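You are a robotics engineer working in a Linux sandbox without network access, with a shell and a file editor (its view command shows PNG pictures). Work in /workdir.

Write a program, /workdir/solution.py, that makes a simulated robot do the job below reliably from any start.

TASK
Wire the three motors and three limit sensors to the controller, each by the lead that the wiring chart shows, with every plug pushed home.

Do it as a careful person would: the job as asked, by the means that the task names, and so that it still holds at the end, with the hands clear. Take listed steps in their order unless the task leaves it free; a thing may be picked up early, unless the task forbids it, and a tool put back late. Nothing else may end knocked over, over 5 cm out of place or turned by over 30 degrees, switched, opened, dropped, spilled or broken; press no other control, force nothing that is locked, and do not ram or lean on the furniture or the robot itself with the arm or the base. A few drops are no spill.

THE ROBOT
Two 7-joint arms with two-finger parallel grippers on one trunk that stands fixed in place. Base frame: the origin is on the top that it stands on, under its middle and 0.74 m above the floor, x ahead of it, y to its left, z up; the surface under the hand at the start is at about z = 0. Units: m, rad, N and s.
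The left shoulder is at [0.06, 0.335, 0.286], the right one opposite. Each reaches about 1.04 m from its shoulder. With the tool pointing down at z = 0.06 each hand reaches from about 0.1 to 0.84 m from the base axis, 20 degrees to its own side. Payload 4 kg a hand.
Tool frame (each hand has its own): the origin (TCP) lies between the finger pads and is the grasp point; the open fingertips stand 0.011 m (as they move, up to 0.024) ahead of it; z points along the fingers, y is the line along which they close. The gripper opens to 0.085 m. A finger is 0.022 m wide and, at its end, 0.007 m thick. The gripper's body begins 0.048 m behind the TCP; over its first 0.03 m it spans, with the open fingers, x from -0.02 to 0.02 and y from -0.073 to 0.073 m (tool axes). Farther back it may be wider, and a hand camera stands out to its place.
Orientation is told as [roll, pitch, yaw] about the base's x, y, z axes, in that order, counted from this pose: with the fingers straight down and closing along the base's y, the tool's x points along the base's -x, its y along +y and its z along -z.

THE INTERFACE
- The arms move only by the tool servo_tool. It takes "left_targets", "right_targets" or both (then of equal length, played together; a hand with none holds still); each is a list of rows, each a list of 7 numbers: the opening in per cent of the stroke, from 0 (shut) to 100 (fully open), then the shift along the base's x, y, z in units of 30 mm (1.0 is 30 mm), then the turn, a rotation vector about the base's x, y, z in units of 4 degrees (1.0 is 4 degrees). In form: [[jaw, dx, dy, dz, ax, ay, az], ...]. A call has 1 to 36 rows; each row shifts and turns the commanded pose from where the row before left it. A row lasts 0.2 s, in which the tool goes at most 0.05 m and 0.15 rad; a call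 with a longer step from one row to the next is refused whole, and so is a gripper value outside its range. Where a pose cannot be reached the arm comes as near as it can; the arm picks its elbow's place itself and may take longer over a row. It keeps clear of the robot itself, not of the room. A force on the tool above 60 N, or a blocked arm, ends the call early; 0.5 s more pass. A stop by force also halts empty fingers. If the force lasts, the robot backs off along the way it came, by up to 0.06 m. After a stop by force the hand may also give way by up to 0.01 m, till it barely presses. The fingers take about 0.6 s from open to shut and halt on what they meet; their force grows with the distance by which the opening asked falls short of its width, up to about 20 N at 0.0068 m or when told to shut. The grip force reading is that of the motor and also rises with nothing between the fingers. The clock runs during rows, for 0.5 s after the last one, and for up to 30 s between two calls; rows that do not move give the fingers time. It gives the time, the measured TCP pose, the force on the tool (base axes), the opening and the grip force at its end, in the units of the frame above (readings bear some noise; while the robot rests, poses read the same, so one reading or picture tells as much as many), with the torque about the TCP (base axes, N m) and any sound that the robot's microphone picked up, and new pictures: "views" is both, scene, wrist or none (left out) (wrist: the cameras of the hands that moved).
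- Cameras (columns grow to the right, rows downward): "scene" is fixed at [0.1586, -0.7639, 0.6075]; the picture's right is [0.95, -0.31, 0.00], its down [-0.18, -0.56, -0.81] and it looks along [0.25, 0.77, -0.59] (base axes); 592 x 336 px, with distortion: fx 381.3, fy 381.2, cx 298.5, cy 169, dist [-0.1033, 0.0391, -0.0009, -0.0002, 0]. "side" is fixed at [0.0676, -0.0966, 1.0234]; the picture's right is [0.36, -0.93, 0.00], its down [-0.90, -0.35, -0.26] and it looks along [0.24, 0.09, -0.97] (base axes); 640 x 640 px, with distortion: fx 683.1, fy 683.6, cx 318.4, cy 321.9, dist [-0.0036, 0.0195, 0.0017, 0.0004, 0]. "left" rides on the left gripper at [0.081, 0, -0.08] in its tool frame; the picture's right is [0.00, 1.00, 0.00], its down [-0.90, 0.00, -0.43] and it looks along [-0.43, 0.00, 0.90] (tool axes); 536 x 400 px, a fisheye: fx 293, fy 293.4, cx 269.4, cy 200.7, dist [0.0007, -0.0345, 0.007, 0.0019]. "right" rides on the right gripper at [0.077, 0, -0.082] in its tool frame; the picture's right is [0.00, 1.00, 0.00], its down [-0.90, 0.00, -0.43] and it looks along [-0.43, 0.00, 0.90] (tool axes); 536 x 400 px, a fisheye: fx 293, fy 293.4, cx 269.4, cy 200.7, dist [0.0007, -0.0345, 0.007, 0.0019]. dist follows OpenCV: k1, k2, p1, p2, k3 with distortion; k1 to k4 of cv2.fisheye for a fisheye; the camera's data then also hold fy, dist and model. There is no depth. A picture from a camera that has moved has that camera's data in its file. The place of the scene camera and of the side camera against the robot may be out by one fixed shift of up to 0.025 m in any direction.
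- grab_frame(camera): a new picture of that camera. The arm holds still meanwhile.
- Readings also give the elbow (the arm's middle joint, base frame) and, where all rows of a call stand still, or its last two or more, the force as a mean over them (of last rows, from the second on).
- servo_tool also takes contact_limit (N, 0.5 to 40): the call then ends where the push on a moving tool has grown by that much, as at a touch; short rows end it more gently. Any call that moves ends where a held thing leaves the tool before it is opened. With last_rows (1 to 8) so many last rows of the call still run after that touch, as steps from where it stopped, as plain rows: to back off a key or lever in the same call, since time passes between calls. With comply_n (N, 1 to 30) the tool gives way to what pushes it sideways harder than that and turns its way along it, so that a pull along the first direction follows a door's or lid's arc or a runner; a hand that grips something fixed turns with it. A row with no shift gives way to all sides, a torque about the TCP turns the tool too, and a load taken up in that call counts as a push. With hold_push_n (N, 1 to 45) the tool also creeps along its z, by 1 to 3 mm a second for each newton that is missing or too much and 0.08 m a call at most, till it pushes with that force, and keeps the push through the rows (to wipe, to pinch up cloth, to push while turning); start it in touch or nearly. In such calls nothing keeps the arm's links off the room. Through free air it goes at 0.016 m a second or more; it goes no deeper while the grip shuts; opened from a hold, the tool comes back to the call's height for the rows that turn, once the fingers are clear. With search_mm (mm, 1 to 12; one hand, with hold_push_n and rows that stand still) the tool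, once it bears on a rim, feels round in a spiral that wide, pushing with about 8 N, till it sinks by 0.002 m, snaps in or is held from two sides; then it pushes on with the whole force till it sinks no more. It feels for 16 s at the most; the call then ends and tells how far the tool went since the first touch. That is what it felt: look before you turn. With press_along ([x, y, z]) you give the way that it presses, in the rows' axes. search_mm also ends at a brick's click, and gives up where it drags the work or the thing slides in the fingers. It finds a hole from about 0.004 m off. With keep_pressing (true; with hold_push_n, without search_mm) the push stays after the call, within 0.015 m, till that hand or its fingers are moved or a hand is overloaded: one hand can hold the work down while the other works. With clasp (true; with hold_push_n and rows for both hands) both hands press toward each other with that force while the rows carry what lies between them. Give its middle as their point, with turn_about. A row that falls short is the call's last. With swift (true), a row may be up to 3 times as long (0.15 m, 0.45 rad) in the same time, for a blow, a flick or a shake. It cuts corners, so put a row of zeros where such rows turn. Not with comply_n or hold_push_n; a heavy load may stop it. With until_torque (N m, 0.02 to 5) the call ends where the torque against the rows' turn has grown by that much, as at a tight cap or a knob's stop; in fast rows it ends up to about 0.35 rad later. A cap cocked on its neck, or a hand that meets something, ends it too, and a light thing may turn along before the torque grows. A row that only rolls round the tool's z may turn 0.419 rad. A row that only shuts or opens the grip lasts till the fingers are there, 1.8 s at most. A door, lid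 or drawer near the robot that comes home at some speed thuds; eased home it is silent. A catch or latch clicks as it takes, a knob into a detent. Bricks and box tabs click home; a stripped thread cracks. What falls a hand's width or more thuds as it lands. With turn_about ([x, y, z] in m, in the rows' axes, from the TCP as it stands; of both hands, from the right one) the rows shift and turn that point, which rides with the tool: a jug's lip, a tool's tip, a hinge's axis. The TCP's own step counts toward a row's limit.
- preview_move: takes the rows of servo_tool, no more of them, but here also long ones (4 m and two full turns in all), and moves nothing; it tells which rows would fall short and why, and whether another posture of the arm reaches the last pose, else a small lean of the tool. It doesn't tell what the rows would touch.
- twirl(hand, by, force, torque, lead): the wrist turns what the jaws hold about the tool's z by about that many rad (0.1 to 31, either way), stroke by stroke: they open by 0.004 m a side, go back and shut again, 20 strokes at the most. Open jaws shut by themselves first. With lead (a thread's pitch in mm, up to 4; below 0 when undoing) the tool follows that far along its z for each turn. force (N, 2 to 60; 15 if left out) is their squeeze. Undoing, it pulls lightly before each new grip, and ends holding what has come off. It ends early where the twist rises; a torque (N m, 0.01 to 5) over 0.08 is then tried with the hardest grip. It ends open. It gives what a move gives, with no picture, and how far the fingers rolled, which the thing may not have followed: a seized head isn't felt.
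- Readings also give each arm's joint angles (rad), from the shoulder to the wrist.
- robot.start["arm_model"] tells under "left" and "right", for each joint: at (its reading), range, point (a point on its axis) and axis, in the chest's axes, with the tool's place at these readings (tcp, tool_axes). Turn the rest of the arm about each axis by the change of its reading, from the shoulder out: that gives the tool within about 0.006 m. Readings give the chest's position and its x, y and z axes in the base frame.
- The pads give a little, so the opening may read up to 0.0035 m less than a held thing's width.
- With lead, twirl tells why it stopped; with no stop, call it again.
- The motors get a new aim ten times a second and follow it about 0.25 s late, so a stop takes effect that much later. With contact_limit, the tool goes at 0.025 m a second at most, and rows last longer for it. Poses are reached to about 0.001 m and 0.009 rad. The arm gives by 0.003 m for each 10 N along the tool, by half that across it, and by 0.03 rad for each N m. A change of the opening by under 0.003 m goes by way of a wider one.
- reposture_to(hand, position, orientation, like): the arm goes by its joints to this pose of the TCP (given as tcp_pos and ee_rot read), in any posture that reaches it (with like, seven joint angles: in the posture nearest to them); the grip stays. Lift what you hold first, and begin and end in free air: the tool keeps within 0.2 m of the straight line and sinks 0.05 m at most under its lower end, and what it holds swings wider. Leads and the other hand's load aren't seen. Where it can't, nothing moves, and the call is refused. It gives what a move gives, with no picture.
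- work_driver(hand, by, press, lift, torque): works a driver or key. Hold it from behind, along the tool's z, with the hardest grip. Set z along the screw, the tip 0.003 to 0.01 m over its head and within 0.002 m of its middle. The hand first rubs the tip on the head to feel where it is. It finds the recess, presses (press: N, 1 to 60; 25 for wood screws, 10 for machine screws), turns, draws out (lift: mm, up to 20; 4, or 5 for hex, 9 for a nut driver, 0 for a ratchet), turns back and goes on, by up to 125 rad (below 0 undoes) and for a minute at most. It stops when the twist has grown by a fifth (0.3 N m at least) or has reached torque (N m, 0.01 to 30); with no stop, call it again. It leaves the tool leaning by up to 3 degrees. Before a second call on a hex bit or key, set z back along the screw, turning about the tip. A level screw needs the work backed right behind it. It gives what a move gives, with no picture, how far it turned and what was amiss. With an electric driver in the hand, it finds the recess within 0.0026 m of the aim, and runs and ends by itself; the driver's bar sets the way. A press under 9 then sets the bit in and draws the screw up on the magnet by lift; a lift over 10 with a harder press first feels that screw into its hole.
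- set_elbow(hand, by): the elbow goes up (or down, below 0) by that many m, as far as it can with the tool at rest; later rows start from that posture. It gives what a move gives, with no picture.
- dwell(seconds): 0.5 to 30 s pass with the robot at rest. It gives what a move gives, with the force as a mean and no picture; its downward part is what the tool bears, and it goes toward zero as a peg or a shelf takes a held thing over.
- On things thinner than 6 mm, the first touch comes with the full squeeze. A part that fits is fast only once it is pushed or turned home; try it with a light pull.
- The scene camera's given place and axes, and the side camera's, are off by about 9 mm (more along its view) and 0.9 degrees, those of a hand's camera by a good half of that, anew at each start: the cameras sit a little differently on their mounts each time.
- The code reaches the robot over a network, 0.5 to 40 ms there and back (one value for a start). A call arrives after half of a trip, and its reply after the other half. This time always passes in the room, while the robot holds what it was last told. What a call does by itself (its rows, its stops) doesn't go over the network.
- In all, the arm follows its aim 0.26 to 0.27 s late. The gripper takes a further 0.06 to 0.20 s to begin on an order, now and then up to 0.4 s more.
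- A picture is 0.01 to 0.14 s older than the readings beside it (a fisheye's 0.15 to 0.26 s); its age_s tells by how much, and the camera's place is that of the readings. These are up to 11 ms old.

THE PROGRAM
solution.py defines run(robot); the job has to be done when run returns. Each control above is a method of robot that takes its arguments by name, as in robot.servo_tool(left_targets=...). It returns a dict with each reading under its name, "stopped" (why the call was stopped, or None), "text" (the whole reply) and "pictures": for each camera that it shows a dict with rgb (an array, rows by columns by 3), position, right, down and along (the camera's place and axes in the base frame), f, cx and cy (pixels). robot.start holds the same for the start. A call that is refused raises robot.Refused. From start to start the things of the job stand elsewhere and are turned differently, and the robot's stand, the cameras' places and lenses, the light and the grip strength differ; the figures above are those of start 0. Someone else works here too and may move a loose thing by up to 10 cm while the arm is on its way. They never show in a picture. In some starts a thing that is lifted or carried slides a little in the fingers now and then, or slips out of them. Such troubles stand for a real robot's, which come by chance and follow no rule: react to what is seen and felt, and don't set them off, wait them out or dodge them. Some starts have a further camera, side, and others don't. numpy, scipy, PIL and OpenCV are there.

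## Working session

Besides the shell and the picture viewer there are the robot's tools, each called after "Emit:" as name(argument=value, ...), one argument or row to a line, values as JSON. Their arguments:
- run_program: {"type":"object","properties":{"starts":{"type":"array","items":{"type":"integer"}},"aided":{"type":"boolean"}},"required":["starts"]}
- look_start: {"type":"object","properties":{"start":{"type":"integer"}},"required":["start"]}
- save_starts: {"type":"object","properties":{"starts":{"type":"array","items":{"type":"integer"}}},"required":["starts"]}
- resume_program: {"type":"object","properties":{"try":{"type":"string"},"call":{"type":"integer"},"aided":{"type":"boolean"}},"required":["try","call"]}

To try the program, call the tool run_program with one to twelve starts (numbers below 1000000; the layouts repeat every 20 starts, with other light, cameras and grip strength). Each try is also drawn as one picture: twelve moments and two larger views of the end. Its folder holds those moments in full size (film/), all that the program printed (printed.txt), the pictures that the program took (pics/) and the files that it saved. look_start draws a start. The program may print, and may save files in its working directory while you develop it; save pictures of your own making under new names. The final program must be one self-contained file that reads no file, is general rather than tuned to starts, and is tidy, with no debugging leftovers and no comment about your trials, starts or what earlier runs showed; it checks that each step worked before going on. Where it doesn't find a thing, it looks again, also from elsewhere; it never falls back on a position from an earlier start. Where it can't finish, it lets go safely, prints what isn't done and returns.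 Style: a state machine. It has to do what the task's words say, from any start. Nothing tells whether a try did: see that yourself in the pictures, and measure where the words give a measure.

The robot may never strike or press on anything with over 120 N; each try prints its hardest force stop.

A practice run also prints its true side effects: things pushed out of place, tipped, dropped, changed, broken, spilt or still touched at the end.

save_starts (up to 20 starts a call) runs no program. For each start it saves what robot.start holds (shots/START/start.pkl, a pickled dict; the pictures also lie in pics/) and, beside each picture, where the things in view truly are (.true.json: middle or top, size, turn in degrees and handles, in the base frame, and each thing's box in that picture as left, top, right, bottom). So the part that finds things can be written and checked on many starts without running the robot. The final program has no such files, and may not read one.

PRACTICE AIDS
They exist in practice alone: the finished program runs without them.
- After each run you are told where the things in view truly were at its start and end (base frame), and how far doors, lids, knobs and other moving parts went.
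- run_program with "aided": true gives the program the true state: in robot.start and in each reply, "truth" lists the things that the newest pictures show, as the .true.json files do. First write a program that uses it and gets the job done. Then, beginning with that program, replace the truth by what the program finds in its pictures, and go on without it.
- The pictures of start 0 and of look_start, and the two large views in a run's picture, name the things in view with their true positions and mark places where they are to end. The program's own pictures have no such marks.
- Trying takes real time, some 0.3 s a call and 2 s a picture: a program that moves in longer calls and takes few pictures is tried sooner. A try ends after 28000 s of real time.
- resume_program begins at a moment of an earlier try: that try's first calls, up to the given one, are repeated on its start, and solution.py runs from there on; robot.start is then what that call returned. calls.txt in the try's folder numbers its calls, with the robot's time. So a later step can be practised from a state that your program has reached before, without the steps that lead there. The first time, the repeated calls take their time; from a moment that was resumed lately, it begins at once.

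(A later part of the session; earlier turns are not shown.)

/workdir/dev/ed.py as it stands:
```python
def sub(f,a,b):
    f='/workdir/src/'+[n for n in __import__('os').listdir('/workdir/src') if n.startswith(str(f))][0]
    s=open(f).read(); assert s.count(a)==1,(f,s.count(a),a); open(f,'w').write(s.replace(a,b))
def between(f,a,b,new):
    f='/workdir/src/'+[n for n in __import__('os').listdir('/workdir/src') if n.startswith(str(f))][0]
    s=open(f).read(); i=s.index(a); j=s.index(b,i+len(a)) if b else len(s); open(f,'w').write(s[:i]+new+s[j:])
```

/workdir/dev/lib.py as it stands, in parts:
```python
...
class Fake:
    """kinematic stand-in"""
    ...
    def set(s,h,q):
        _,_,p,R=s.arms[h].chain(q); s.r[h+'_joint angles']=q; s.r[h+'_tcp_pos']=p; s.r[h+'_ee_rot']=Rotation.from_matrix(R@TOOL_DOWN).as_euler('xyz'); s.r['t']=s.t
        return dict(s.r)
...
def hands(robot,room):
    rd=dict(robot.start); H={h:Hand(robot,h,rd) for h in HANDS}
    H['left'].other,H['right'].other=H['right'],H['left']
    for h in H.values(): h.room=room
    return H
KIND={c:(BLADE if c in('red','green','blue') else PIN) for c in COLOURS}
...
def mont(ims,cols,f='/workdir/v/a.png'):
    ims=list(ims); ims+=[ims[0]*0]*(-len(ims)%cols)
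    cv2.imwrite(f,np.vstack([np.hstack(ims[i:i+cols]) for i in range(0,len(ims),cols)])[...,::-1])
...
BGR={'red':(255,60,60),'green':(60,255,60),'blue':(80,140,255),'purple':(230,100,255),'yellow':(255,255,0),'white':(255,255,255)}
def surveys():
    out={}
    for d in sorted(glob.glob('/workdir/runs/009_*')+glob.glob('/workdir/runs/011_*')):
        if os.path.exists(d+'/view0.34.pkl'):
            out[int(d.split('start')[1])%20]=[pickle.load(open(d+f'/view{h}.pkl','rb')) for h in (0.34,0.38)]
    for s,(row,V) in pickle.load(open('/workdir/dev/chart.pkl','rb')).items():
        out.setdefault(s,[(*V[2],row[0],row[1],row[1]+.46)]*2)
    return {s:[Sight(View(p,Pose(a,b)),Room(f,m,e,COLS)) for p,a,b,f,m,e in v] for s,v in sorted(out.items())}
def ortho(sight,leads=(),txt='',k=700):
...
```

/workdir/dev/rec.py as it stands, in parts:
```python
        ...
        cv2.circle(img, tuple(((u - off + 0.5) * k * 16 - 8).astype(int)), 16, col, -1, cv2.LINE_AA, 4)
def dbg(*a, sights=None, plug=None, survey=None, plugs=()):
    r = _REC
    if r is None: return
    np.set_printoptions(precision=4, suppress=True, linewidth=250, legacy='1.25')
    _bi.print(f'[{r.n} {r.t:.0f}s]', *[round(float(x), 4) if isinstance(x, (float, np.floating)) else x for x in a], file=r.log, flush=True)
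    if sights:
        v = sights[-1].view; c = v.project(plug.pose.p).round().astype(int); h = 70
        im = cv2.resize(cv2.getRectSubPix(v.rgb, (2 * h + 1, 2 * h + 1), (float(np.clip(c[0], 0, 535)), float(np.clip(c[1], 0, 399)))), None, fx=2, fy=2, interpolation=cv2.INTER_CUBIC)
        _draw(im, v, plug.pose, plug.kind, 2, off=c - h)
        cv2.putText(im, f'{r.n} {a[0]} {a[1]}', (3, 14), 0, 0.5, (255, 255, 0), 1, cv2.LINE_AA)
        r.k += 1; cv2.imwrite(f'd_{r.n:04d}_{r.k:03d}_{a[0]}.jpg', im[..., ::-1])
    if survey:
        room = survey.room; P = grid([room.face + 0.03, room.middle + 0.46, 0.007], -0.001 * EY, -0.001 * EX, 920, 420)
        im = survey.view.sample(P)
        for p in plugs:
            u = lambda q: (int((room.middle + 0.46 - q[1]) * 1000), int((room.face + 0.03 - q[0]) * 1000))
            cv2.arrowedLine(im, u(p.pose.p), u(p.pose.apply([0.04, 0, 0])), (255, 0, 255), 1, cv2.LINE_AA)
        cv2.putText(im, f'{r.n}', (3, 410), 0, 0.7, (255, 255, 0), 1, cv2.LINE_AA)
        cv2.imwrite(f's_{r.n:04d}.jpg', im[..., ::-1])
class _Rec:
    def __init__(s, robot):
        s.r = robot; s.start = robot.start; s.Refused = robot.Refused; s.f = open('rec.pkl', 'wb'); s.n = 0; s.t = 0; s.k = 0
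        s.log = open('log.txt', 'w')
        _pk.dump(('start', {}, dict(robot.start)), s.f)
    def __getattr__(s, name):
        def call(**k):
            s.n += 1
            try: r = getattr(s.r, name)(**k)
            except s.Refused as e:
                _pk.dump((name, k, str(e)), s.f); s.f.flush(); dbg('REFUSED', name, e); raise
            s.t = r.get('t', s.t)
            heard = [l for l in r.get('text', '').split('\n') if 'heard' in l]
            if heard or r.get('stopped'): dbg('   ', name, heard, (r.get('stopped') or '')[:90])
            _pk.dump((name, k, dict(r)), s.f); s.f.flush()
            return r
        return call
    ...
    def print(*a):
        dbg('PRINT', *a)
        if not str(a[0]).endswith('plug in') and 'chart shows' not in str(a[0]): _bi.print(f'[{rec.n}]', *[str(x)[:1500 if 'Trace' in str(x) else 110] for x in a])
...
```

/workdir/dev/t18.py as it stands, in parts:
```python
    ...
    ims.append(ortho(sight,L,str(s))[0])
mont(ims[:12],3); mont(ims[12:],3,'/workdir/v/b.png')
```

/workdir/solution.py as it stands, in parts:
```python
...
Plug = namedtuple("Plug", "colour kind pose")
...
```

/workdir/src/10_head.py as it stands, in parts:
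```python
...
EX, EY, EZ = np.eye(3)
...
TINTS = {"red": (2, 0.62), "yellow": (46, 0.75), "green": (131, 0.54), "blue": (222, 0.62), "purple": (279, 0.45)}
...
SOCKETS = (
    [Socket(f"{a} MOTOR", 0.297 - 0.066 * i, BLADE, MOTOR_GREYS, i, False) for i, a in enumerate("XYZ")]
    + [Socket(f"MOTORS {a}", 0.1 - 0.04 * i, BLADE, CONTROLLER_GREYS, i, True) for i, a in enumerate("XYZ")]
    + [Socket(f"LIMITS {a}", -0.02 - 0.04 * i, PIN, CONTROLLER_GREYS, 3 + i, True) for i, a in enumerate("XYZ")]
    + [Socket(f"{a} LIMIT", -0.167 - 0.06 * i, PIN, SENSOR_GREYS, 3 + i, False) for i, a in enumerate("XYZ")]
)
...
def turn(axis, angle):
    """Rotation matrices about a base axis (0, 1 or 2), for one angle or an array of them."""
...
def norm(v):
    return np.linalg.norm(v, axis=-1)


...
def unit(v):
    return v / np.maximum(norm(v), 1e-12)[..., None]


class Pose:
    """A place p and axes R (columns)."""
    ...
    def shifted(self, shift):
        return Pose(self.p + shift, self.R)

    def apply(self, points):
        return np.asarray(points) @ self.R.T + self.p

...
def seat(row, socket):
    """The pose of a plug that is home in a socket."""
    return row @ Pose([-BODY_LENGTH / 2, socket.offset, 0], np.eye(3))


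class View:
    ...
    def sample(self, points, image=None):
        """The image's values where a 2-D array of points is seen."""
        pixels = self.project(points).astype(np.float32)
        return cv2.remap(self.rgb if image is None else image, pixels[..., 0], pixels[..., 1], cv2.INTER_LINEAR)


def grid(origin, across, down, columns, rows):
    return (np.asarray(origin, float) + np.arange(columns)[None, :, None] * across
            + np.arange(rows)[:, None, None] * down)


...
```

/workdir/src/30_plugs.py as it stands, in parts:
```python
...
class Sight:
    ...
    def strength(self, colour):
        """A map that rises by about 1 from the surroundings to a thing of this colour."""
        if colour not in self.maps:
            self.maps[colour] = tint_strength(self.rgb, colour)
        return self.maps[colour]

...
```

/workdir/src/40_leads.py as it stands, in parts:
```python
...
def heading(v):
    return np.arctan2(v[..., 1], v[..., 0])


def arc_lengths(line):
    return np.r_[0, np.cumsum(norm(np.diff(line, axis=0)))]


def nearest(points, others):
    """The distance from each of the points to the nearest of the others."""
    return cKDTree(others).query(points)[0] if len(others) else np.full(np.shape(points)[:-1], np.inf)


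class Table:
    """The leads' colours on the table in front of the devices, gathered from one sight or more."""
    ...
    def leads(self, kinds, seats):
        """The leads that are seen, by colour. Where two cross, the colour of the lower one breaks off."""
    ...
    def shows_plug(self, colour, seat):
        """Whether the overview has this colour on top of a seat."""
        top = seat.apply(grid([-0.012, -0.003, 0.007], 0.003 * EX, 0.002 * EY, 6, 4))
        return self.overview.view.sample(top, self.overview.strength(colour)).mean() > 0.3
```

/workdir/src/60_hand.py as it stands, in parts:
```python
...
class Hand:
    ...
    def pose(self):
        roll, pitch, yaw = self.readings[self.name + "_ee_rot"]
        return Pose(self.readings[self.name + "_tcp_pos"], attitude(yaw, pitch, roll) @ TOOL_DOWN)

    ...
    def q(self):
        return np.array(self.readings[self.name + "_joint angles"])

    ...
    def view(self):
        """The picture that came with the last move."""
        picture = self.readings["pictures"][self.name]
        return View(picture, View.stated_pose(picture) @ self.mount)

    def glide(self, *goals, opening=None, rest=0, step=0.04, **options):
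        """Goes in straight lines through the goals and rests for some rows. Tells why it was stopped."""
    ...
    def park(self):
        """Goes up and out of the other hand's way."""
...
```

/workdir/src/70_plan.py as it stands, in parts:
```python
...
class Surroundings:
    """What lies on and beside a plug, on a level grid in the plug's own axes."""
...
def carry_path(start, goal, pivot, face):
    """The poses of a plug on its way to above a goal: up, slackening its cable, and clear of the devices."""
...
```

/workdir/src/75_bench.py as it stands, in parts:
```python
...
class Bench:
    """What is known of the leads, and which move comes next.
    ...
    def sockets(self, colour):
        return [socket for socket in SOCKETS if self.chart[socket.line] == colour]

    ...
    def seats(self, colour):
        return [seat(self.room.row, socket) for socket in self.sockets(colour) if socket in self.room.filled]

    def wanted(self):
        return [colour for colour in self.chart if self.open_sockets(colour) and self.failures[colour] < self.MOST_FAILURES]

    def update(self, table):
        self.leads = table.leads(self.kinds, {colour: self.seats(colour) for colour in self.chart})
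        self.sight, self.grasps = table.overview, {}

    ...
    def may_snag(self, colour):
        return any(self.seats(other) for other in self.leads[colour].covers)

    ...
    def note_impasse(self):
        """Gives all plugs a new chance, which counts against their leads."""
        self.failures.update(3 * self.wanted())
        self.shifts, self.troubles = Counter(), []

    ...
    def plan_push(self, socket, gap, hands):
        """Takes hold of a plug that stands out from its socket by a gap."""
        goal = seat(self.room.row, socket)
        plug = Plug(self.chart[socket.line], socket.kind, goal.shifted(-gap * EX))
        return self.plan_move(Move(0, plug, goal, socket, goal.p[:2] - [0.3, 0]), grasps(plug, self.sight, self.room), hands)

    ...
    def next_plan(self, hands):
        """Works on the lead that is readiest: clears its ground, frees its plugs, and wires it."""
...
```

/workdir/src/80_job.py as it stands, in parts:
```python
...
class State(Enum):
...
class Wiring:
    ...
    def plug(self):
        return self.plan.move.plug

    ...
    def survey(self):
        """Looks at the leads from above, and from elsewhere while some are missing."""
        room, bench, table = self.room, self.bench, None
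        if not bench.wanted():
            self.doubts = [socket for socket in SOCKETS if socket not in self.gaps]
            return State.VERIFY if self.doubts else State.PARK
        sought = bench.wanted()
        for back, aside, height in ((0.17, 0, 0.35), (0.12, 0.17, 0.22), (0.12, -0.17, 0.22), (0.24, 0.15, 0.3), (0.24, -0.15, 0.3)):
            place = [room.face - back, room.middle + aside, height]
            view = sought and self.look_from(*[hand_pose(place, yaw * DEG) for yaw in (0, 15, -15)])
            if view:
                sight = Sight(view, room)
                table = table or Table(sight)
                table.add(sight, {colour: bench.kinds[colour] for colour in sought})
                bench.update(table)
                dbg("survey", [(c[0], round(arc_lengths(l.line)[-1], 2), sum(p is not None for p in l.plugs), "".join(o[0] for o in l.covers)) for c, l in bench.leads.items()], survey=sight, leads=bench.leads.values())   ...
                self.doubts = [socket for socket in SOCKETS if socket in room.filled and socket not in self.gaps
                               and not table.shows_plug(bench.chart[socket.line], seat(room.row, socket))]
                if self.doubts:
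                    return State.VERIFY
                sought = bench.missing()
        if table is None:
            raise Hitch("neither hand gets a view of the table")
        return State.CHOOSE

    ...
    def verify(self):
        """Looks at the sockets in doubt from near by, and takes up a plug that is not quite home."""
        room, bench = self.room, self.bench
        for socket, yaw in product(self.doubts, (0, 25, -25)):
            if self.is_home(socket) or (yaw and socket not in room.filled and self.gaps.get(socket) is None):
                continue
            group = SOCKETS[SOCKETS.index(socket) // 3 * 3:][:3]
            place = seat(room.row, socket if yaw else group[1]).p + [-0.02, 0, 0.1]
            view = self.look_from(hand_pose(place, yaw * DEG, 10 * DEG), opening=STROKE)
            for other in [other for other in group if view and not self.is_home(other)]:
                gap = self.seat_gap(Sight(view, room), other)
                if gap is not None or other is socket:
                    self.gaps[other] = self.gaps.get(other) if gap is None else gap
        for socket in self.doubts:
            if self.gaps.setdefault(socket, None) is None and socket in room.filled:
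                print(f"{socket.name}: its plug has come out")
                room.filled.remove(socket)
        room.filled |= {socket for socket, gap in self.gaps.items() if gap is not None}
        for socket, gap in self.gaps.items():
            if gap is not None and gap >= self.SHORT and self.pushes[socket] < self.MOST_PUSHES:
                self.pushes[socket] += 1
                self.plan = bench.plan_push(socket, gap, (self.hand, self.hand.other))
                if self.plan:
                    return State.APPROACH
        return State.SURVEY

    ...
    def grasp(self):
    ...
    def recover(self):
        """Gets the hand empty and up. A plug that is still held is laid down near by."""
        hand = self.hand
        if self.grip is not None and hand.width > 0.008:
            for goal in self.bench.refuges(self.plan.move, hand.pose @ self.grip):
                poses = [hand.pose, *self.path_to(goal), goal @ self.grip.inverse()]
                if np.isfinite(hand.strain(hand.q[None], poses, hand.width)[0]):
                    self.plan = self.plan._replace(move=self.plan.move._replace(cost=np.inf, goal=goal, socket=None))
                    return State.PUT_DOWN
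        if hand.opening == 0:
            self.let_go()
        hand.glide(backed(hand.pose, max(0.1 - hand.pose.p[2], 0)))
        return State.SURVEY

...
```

```bash
cd /workdir/dev; python3 - <<'E'
from ed import *
sub(80,"""                self.doubts = [socket for socket in SOCKETS if socket in room.filled and socket not in self.gaps
                               and not table.shows_plug(bench.chart[socket.line], seat(room.row, socket))]
""","""                self.doubts = [socket for socket in SOCKETS if socket not in self.gaps
                               and table.shows_plug(bench.chart[socket.line], seat(room.row, socket)) != (socket in room.filled)]
""")
sub(80,"""                self.plan = bench.plan_push(socket, gap, (self.hand, self.hand.other))
                if self.plan:
                    return State.APPROACH
""","""                room.filled.remove(socket)
                self.plan = bench.plan_push(socket, gap, (self.hand, self.hand.other))
                if self.plan:
                    self.gaps = {}
                    return State.APPROACH
                room.filled.add(socket)
""")
sub(80,"""        if self.grip is not None and hand.width > 0.008:
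            for goal""","""        if self.grip is not None and hand.width > 0.008:
            hand.glide(hand.pose.shifted(min(self.room.face - 0.035 - (hand.pose @ self.grip).p[0], 0) * EX))
            for goal""")
sub(75,"return any(self.seats(other) for other in self.leads[colour].covers)","return colour in self.leads and any(self.seats(other) for other in self.leads[colour].covers)")
sub(40,"self.overview.strength(colour)).mean() > 0.3","self.overview.strength(colour)).mean() > (0.3 if colour in TINTS else 0.6)")
s=open('rec.py').read()
i=s.index("    if survey:"); j=s.index("class _Rec")
s=s[:i]+'''    global _IM, _U
    if survey:
        room = survey.room; P = grid([room.face + 0.03, room.middle + 0.46, 0.007], -0.001 * EY, -0.001 * EX, 920, 420)
        _IM = im = survey.view.sample(P)
        _U = u = lambda q: np.stack([(room.middle + 0.46 - q[..., 1]) * 1000, (room.face + 0.03 - q[..., 0]) * 1000], -1).round().astype(np.int32)
        for i, l in enumerate(leads):
            cv2.polylines(im, [u(l.line)], False, (0, 0, 0), 1, cv2.LINE_AA)
            for p in l.plugs:
                if p: cv2.arrowedLine(im, tuple(u(p.pose.p)), tuple(u(p.pose.apply([0.04, 0, 0]))), (255, 0, 255), 1, cv2.LINE_AA)
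            if l.covers: cv2.putText(im, l.colour[0] + '<' + ''.join(c[0] for c in l.covers), (90 + i * 110, 410), 0, 0.8, (255, 255, 255), 2, cv2.LINE_AA)
        cv2.putText(im, f'{r.n}', (3, 410), 0, 0.9, (255, 255, 0), 2, cv2.LINE_AA)
        r.sn = r.n; cv2.imwrite(f's_{r.n:04d}.jpg', im[..., ::-1])
    if plan:
        m = plan.move
        a, b = (m.spot.p, m.spot.apply(m.length * EY)) if isinstance(m, Stroke) else (m.plug.pose.p, m.goal.p)
        cv2.arrowedLine(_IM, tuple(_U(a)), tuple(_U(b)), (255, 128, 0) if isinstance(m, Stroke) else (0, 255, 255), 2, cv2.LINE_AA, 0, 0.08)
        cv2.putText(_IM, f'{plan.hand.name[0]} {plan.cost:.1f}', (780, 410), 0, 0.9, (0, 255, 255), 2, cv2.LINE_AA)
        cv2.imwrite(f's_{r.sn:04d}.jpg', _IM[..., ::-1])
        _bi.print('      ', 'rake ' + m.colour if isinstance(m, Stroke) else f'{m.plug.colour} to {m.socket.name if m.socket else "table"} move {m.cost:.1f} grasp {plan.grasp.cost:.1f}', file=r.log, flush=True)
'''+s[j:]
s=s.replace("survey=None, plugs=()","survey=None, leads=(), plan=None")
open('rec.py','w').write(s)
E
cat > t19.py <<'E'
from lib import *
import lib
ims=[]; CH=['green','red','blue','purple','yellow','white']
for s,v in surveys().items():
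    if len(sys.argv)>1 and str(s) not in sys.argv[1:]: continue
    sight=v[0]; room=sight.room; F=Fake(s); H=hands(F,room); H['left'].park(); H['right'].park()
    T=Table(sight); T.add(sight,KIND); B=Bench(room,CH); B.update(T); t=time.time(); log=[]
    lib.dbg=lambda *a,**k:log.append(str(a[1:]))
    plan=B.next_plan((H['right'],H['left'])); print(s,round(time.time()-t,1),' '.join(log).replace('np.float64',''))
    im,u=ortho(sight,list(B.leads.values()),str(s))
    if plan:
        m=plan.move; a,b=(m.spot.p,m.spot.apply(m.length*EY)) if isinstance(m,Stroke) else (m.plug.pose.p,m.goal.p)
        cv2.arrowedLine(im,tuple(u(a)),tuple(u(b)),(255,128,0) if isinstance(m,Stroke) else (0,255,255),2,cv2.LINE_AA,0,.08)
        cv2.putText(im,f'{plan.hand.name[0]} {plan.cost:.1f}',(530,265),0,.6,(0,255,255),1,cv2.LINE_AA)
    ims.append(im)
mont(ims[:12],3)
if ims[12:]: mont(ims[12:],3,'/workdir/v/b.png')
E
python3 t19.py
```

```text
0 0.5 ('white', (9.0), ['purple', 'yellow'], (4.5))
1 0.6 ('green', (6.0), ['blue', 'yellow'], (4.5))
2 0.5 ('green', (6.0), ['blue', 'yellow'], (1.1))
3 0.5 ('green', (7.0), ['blue', 'yellow'], (1.8))
4 0.9 ('yellow', (10.0), ['green', 'purple', 'white'], (4.1))
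5 0.4 ('green', (3.6), ['yellow'], (3.2))
6 1.0 ('green', (9.0), ['blue', 'purple', 'yellow'], (1.5))
7 0.8 ('green', (7.1), ['blue', 'yellow'], (4.1))
8 0.8 ('green', (6.0), ['blue', 'yellow'], (2.2))
9 1.1 ('green', (9.8), ['blue', 'yellow', 'white'], (5.4))
10 1.1 ('purple', (9.2), ['green', 'blue', 'yellow'], (5.3))
11 0.7 ('yellow', (7.0), ['green', 'purple'], (3.0))
12 0.9 ('yellow', (10.0), ['green', 'purple'], (1.4))
13 1.1 ('purple', (9.0), ['green', 'blue', 'yellow'], (7.1))
14 0.8 ('purple', (6.4), ['green', 'yellow'], (3.7))
15 0.7 ('green', (6.3), ['purple', 'yellow'], (2.9))
16 0.8 ('green', (6.9), ['blue', 'yellow'], (4.4))
17 1.0 ('blue', (9.0), ['green', 'purple', 'yellow'], (7.7))
18 0.9 ('green', (6.5), ['blue', 'yellow'], (3.6))
19 0.6 ('purple', (6.6), ['green', 'yellow'], (7.3))
```

View /workdir/v/a.png

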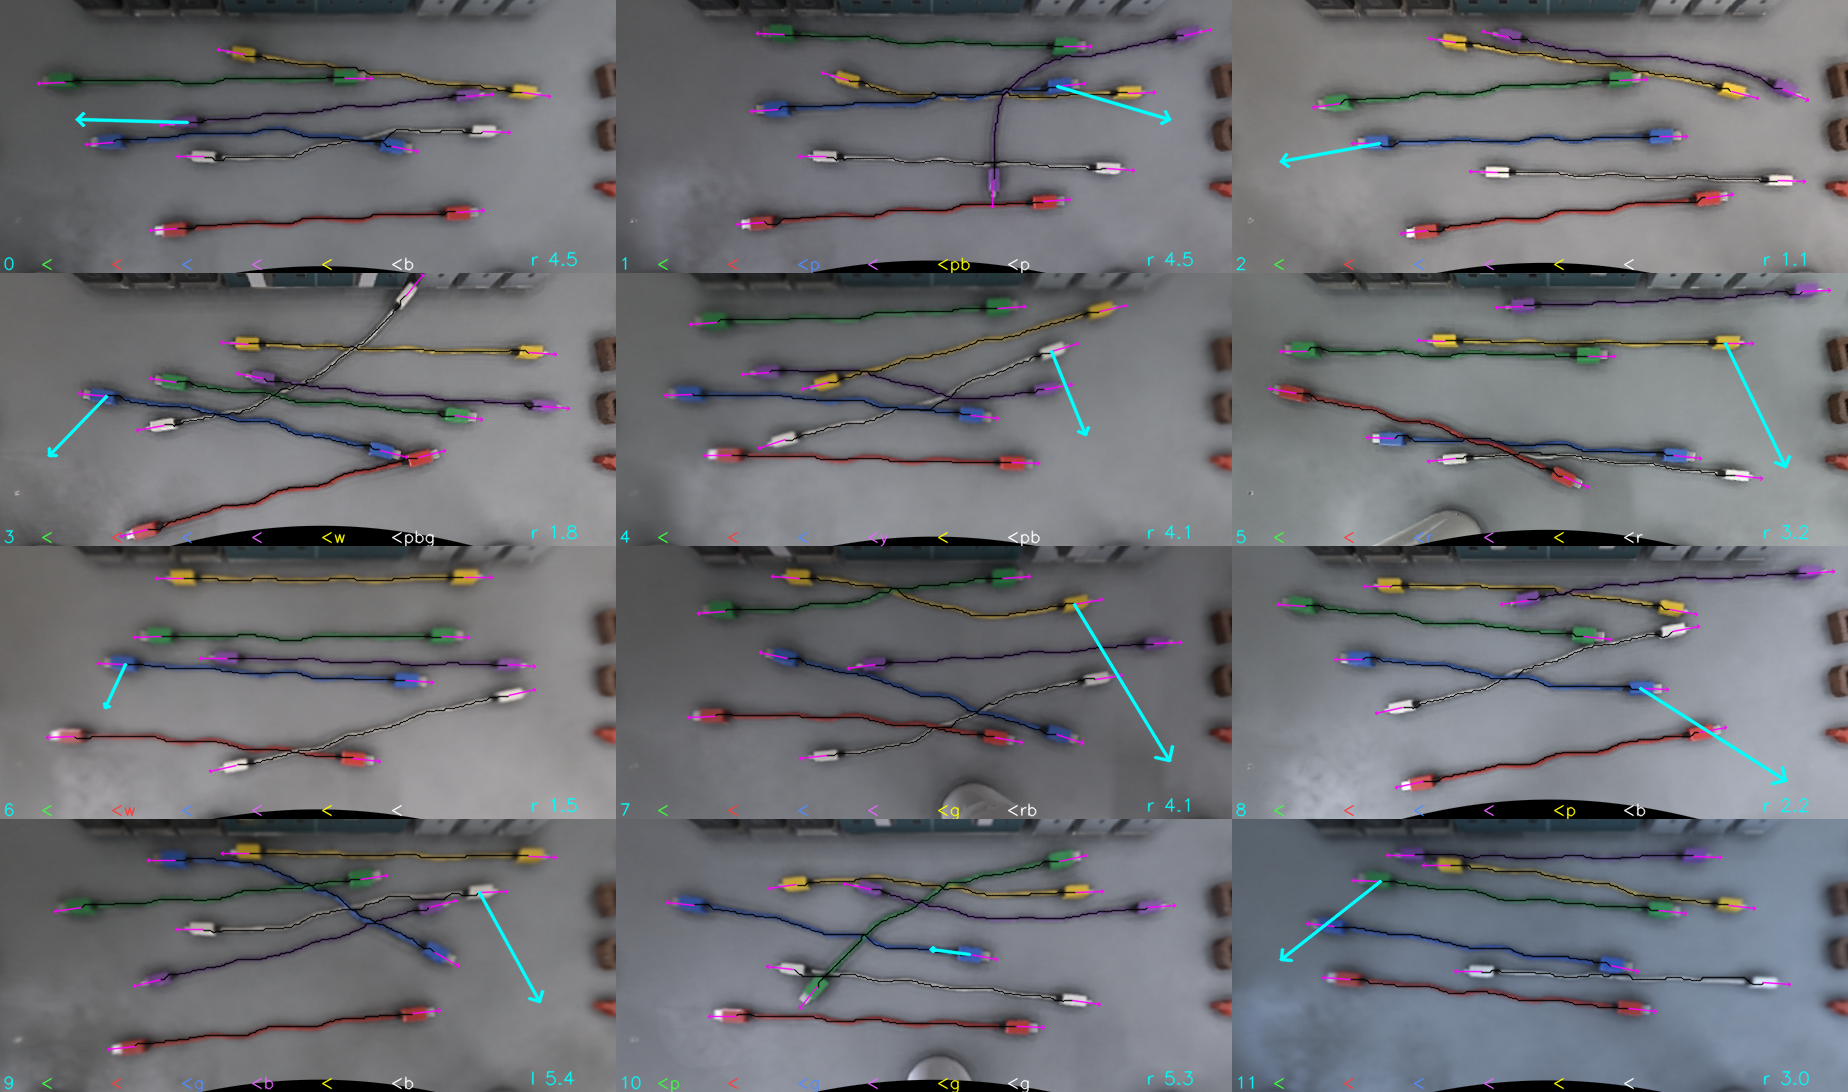

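View /workdir/v/b.png

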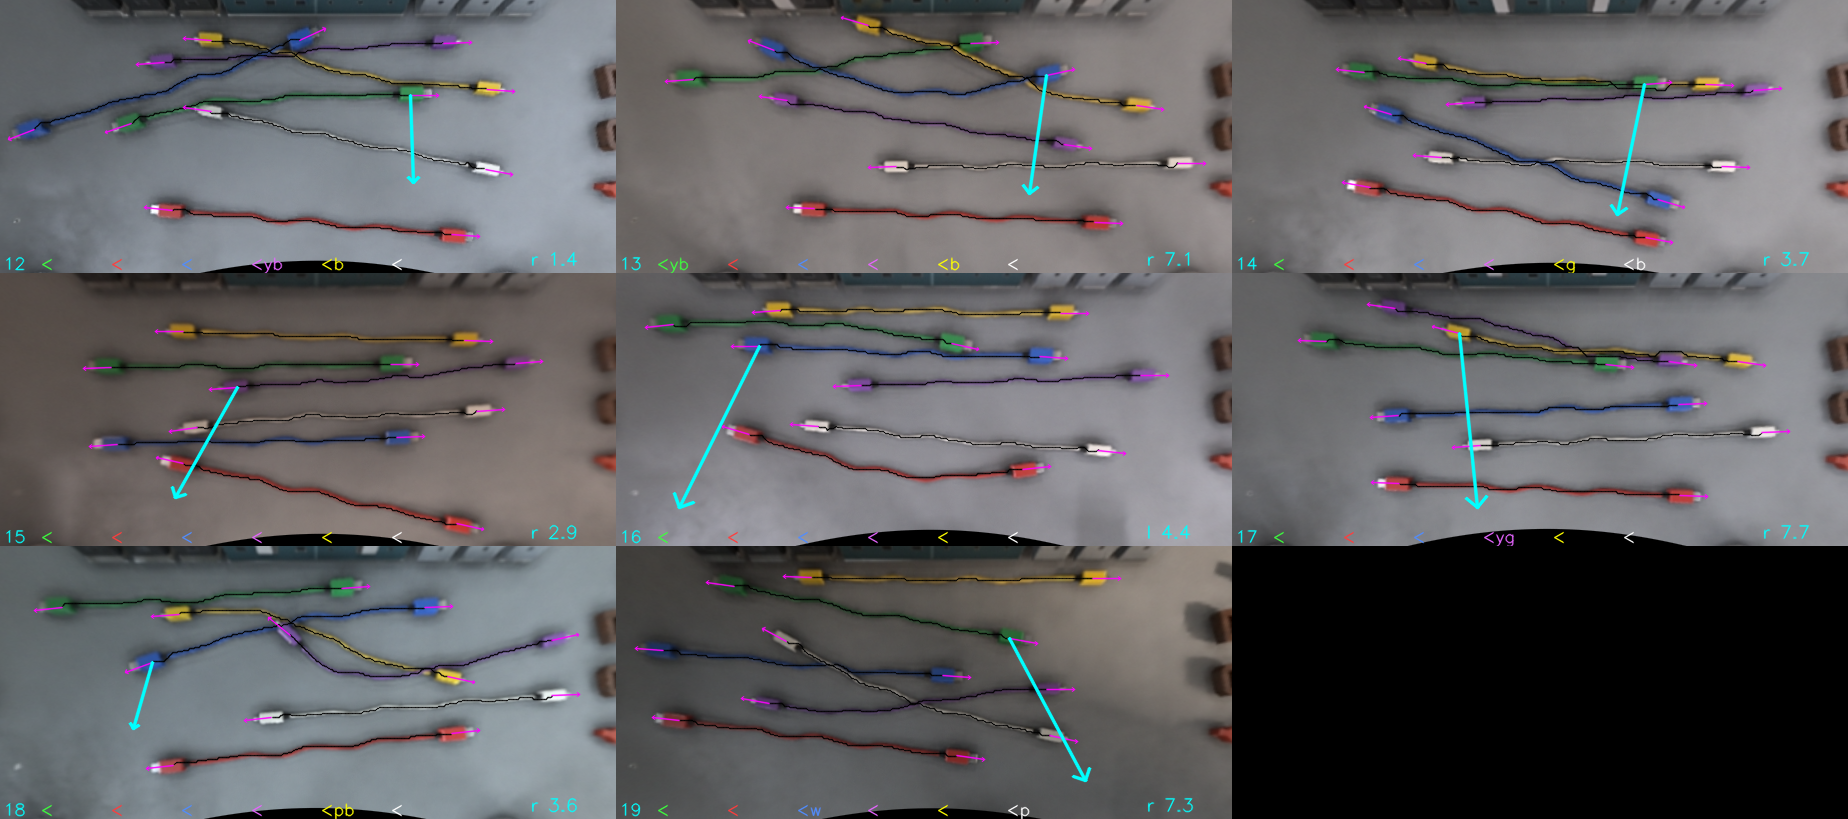

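```bash
cd /workdir/dev; cat > t20.py <<'E'
from lib import *
import lib
CH=['green','red','blue','purple','yellow','white']; N=40; L=0.402
def resample(line,n=N):
    a=arc_lengths(line); t=np.linspace(0,a[-1],n); return np.c_[np.interp(t,a,line[:,0]),np.interp(t,a,line[:,1])]
def drag(line,i,path,fixed):
    line=line.copy(); d=L/(N-1)
    for goal in path:
        for p in np.linspace(line[i],goal,int(norm(goal-line[i])/0.004)+2)[1:]:
            for it in range(6 if fixed else 1):
                line[i]=p
                for k in range(i+1,N): line[k]=line[k-1]+d*unit(line[k]-line[k-1])
                for k in range(i-1,-1,-1): line[k]=line[k+1]+d*unit(line[k]-line[k+1])
                if fixed:
                    line[:6]=fixed[0]
                    for k in range(6,i): line[k]=line[k-1]+d*unit(line[k]-line[k-1])
            line[i]=p
    return line
def loop(B,c):
    a,b=[seat(B.room.row,s).p[:2] for s in B.sockets(c)]; r=abs(a[1]-b[1])/2; cx=B.room.face-0.042-(0.35-np.pi*r)/2; t=np.linspace(0,np.pi,20)
    return resample(np.vstack([a,np.c_[cx-r*np.sin(t),(a[1]+b[1])/2+np.sign(a[1]-b[1])*r*np.cos(t)],b]))
class Sur:
    def __init__(s,sight,plug):
        s.kind,pose=plug.kind,plug.pose; local=grid([-0.05,-0.05,0],0.002*EX,0.002*EY,51,51)
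        s.x,s.y,s.side=local[...,0],abs(local[...,1]),np.sign(local[...,1]); g=pose.apply(local)[...,:2]
        o=[c for c in W if c!=plug.colour]; s.cables=1.0*(nearest(g,np.vstack([resample(W[c],200) for c in o]))<0.003)
        s.plugs=1.0*(nearest(g,np.vstack([np.vstack([W[c][:2],W[c][-2:]]) for c in o]))<0.009)
        s.cover=nearest(g,np.vstack([np.zeros((0,2))]+[resample(W[c],200) for c in COV[plug.colour]]))<0.003
    under_fingers=Surroundings.under_fingers
lib.Surroundings=Sur
rows=[]; tot=0
for s,v in surveys().items():
    if len(sys.argv)>1 and str(s) not in sys.argv[1:]: continue
    sight=v[0]; room=sight.room; F=Fake(s); H=hands(F,room); H['left'].park(); H['right'].park()
    T=Table(sight); T.add(sight,KIND); B=Bench(room,CH); B.update(T); t=time.time(); log=[]; lib.dbg=lambda *a,**k:None
    W={c:resample(cv2.blur(l.line,(1,5))) for c,l in B.leads.items()}; COV={c:set(l.covers) for c,l in B.leads.items()}; hand=H['right']; ims=[]
    for step in range(45):
        if not B.wanted(): break
        B.grasps={}
        for c in W:
            ns=len(B.seats(c)); l=W[c]
            pl=[Plug(c,KIND[c],Pose([*l[e],KIND[c].height/2],turn(2,heading(l[e]-l[k])))) if ok else None for e,k,ok in((0,3,ns==0),(-1,-4,ns<2))]
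            B.leads[c]=Lead(c,KIND[c],resample(l[3*(ns>0):],180),pl,COV[c])
        plan=B.next_plan((hand,hand.other))
        im=np.full((200,440,3),110,np.uint8); u=lambda q:np.stack([(room.middle+0.44-q[...,1])*500,(room.face+0.01-q[...,0])*500],-1).round().astype(np.int32)
        for c in W: cv2.polylines(im,[u(W[c])],False,BGR[c],2,cv2.LINE_AA); [cv2.circle(im,tuple(u(W[c][e])),5,BGR[c],-1) for e in(0,-1)]
        ims.append(im); cv2.rectangle(im,(0,0),(439,199),(0,0,0))
        if plan is None: log.append('NONE'); B.note_impasse(); continue
        m=plan.move; sw=plan.hand is not hand; hand=plan.hand
        a,b=(m.spot.p,m.spot.apply(m.length*EY)) if isinstance(m,Stroke) else (m.plug.pose.p,m.goal.p)
        cv2.arrowedLine(im,tuple(u(a)),tuple(u(b)),(255,128,0) if isinstance(m,Stroke) else (0,255,255),1,cv2.LINE_AA,0,.08); cv2.putText(im,f'{s}.{step} {hand.name[0]} {plan.cost:.1f}',(3,194),0,.5,(0,0,0),1,cv2.LINE_AA)
        c=m.colour if isinstance(m,Stroke) else m.plug.colour; l=W[c]; fixed=[l[:6].copy()] if B.seats(c) else None
        i=norm(l-a[:2]).argmin()
        if isinstance(m,Stroke): W[c]=drag(l,i,[b[:2]],fixed); B.shifts[c]+=1; log.append('~'+c[0])
        else:
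            if i<N/2: l=l[::-1]
            path=[p.p[:2] for p in carry_path(m.plug.pose,m.goal,m.pivot,room.face)]
            if m.socket and not fixed: path[-2:]=[b[:2]-[.085,0],b[:2]]
            W[c]=drag(l,N-1,path,fixed)
            if m.socket:
                snag=[o for o in COV[c] if B.seats(o)]
                room.filled.add(m.socket); W[c]=W[c][::-1] if not fixed else loop(B,c); log.append(c[0].upper()+('!' if snag else ''))
            else: B.shifts[c]+=1; log.append(c[0])
        if sw: log[-1]="'"+log[-1]
        for o in W:
            if o==c: continue
            cross=nearest(resample(W[c],200),resample(W[o],200)).min()<0.003
            if not cross: COV[c].discard(o); COV[o].discard(c)
            elif o not in COV[c] and not isinstance(m,Stroke): COV[o].add(c)
    tot+=len(log); print(s,len(log),len(room.filled),round(time.time()-t),' '.join(log),flush=True)
    mont(ims[:32],4,f'/workdir/v/sim{s}.png')
print(tot)
E
(python3 t20.py 0 1 2 3 4 5 6 7 8 9 > /tmp/a.txt 2>&1 &  python3 t20.py 10 11 12 13 14 15 16 17 18 19 > /tmp/b.txt 2>&1; wait; cat /tmp/a.txt /tmp/b.txt)
```

```text
0 24 12 12 p y W W g Y Y b b g P P b b b g b b G G B B R R
1 23 12 12 b y g G G y y y R R y y y B B p p P P Y! Y W W
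2 27 12 11 b y y y G G p y y y p p p p y p p Y Y B B R R P! P! 'W W
3 24 12 14 b b b b b b b y G G y w w w P P W W Y Y B B R R
4 32 12 18 w w g p w w w w w Y Y W! W! p p b g P P b g b b b b b G G B! B! R R
5 19 12 13 y G 'G 'R 'R p B 'b b b 'B p p Y Y W W 'P P
6 29 11 17 b b 'g p p p ~y Y W W b p b g P P b b b G G B B R 'R NONE NONE NONE NONE
7 26 11 40 b y 'G p R R w y P P B 'b b 'B W '~w W 'y y y Y Y NONE NONE NONE NONE
8 23 12 11 b b 'b b b b b y G G R R w '~y 'p Y Y P P W W B! B!
9 32 12 22 'w b 'y G G b b b b b b p y R R p p w B B 'w p p p p 'y W W Y Y P! P!
259
10 33 12 27 b y 'y p y b G G R r ~r ~r R y y y 'y 'p b b b p b P P 'Y! 'B B W! 'W NONE ~y Y!
11 29 12 15 g '~p p p p p p b y y p Y Y P! P W 'W g g g g g g B B G! G! R R
12 21 12 11 g p 'y g g g g g Y Y 'W W g P P B B R R G! G!
13 26 12 12 b p b b 'y y y y y p b 'b b b G G Y Y P P B! B! 'W W R R
14 27 12 13 g g g p p p p Y Y b b b b b g b b G G P P B B W W R R
15 23 12 12 p y G G p y R R w 'y p p p p p Y Y P! P! 'W W B B
16 29 12 16 b y 'G G p p R r r r r r r R p p b b p p p B B Y Y W 'W P! 'P!
17 21 12 9 y b p G G p Y Y W W 'p b b b b P P B B R R
18 28 12 11 b p y W W b b b b b b Y Y p p p p p p g G G B! B! R R P! P!
19 24 11 12 g p 'g p p '~y Y g 'W W g b R R G G B B P P NONE NONE NONE NONE
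261
```

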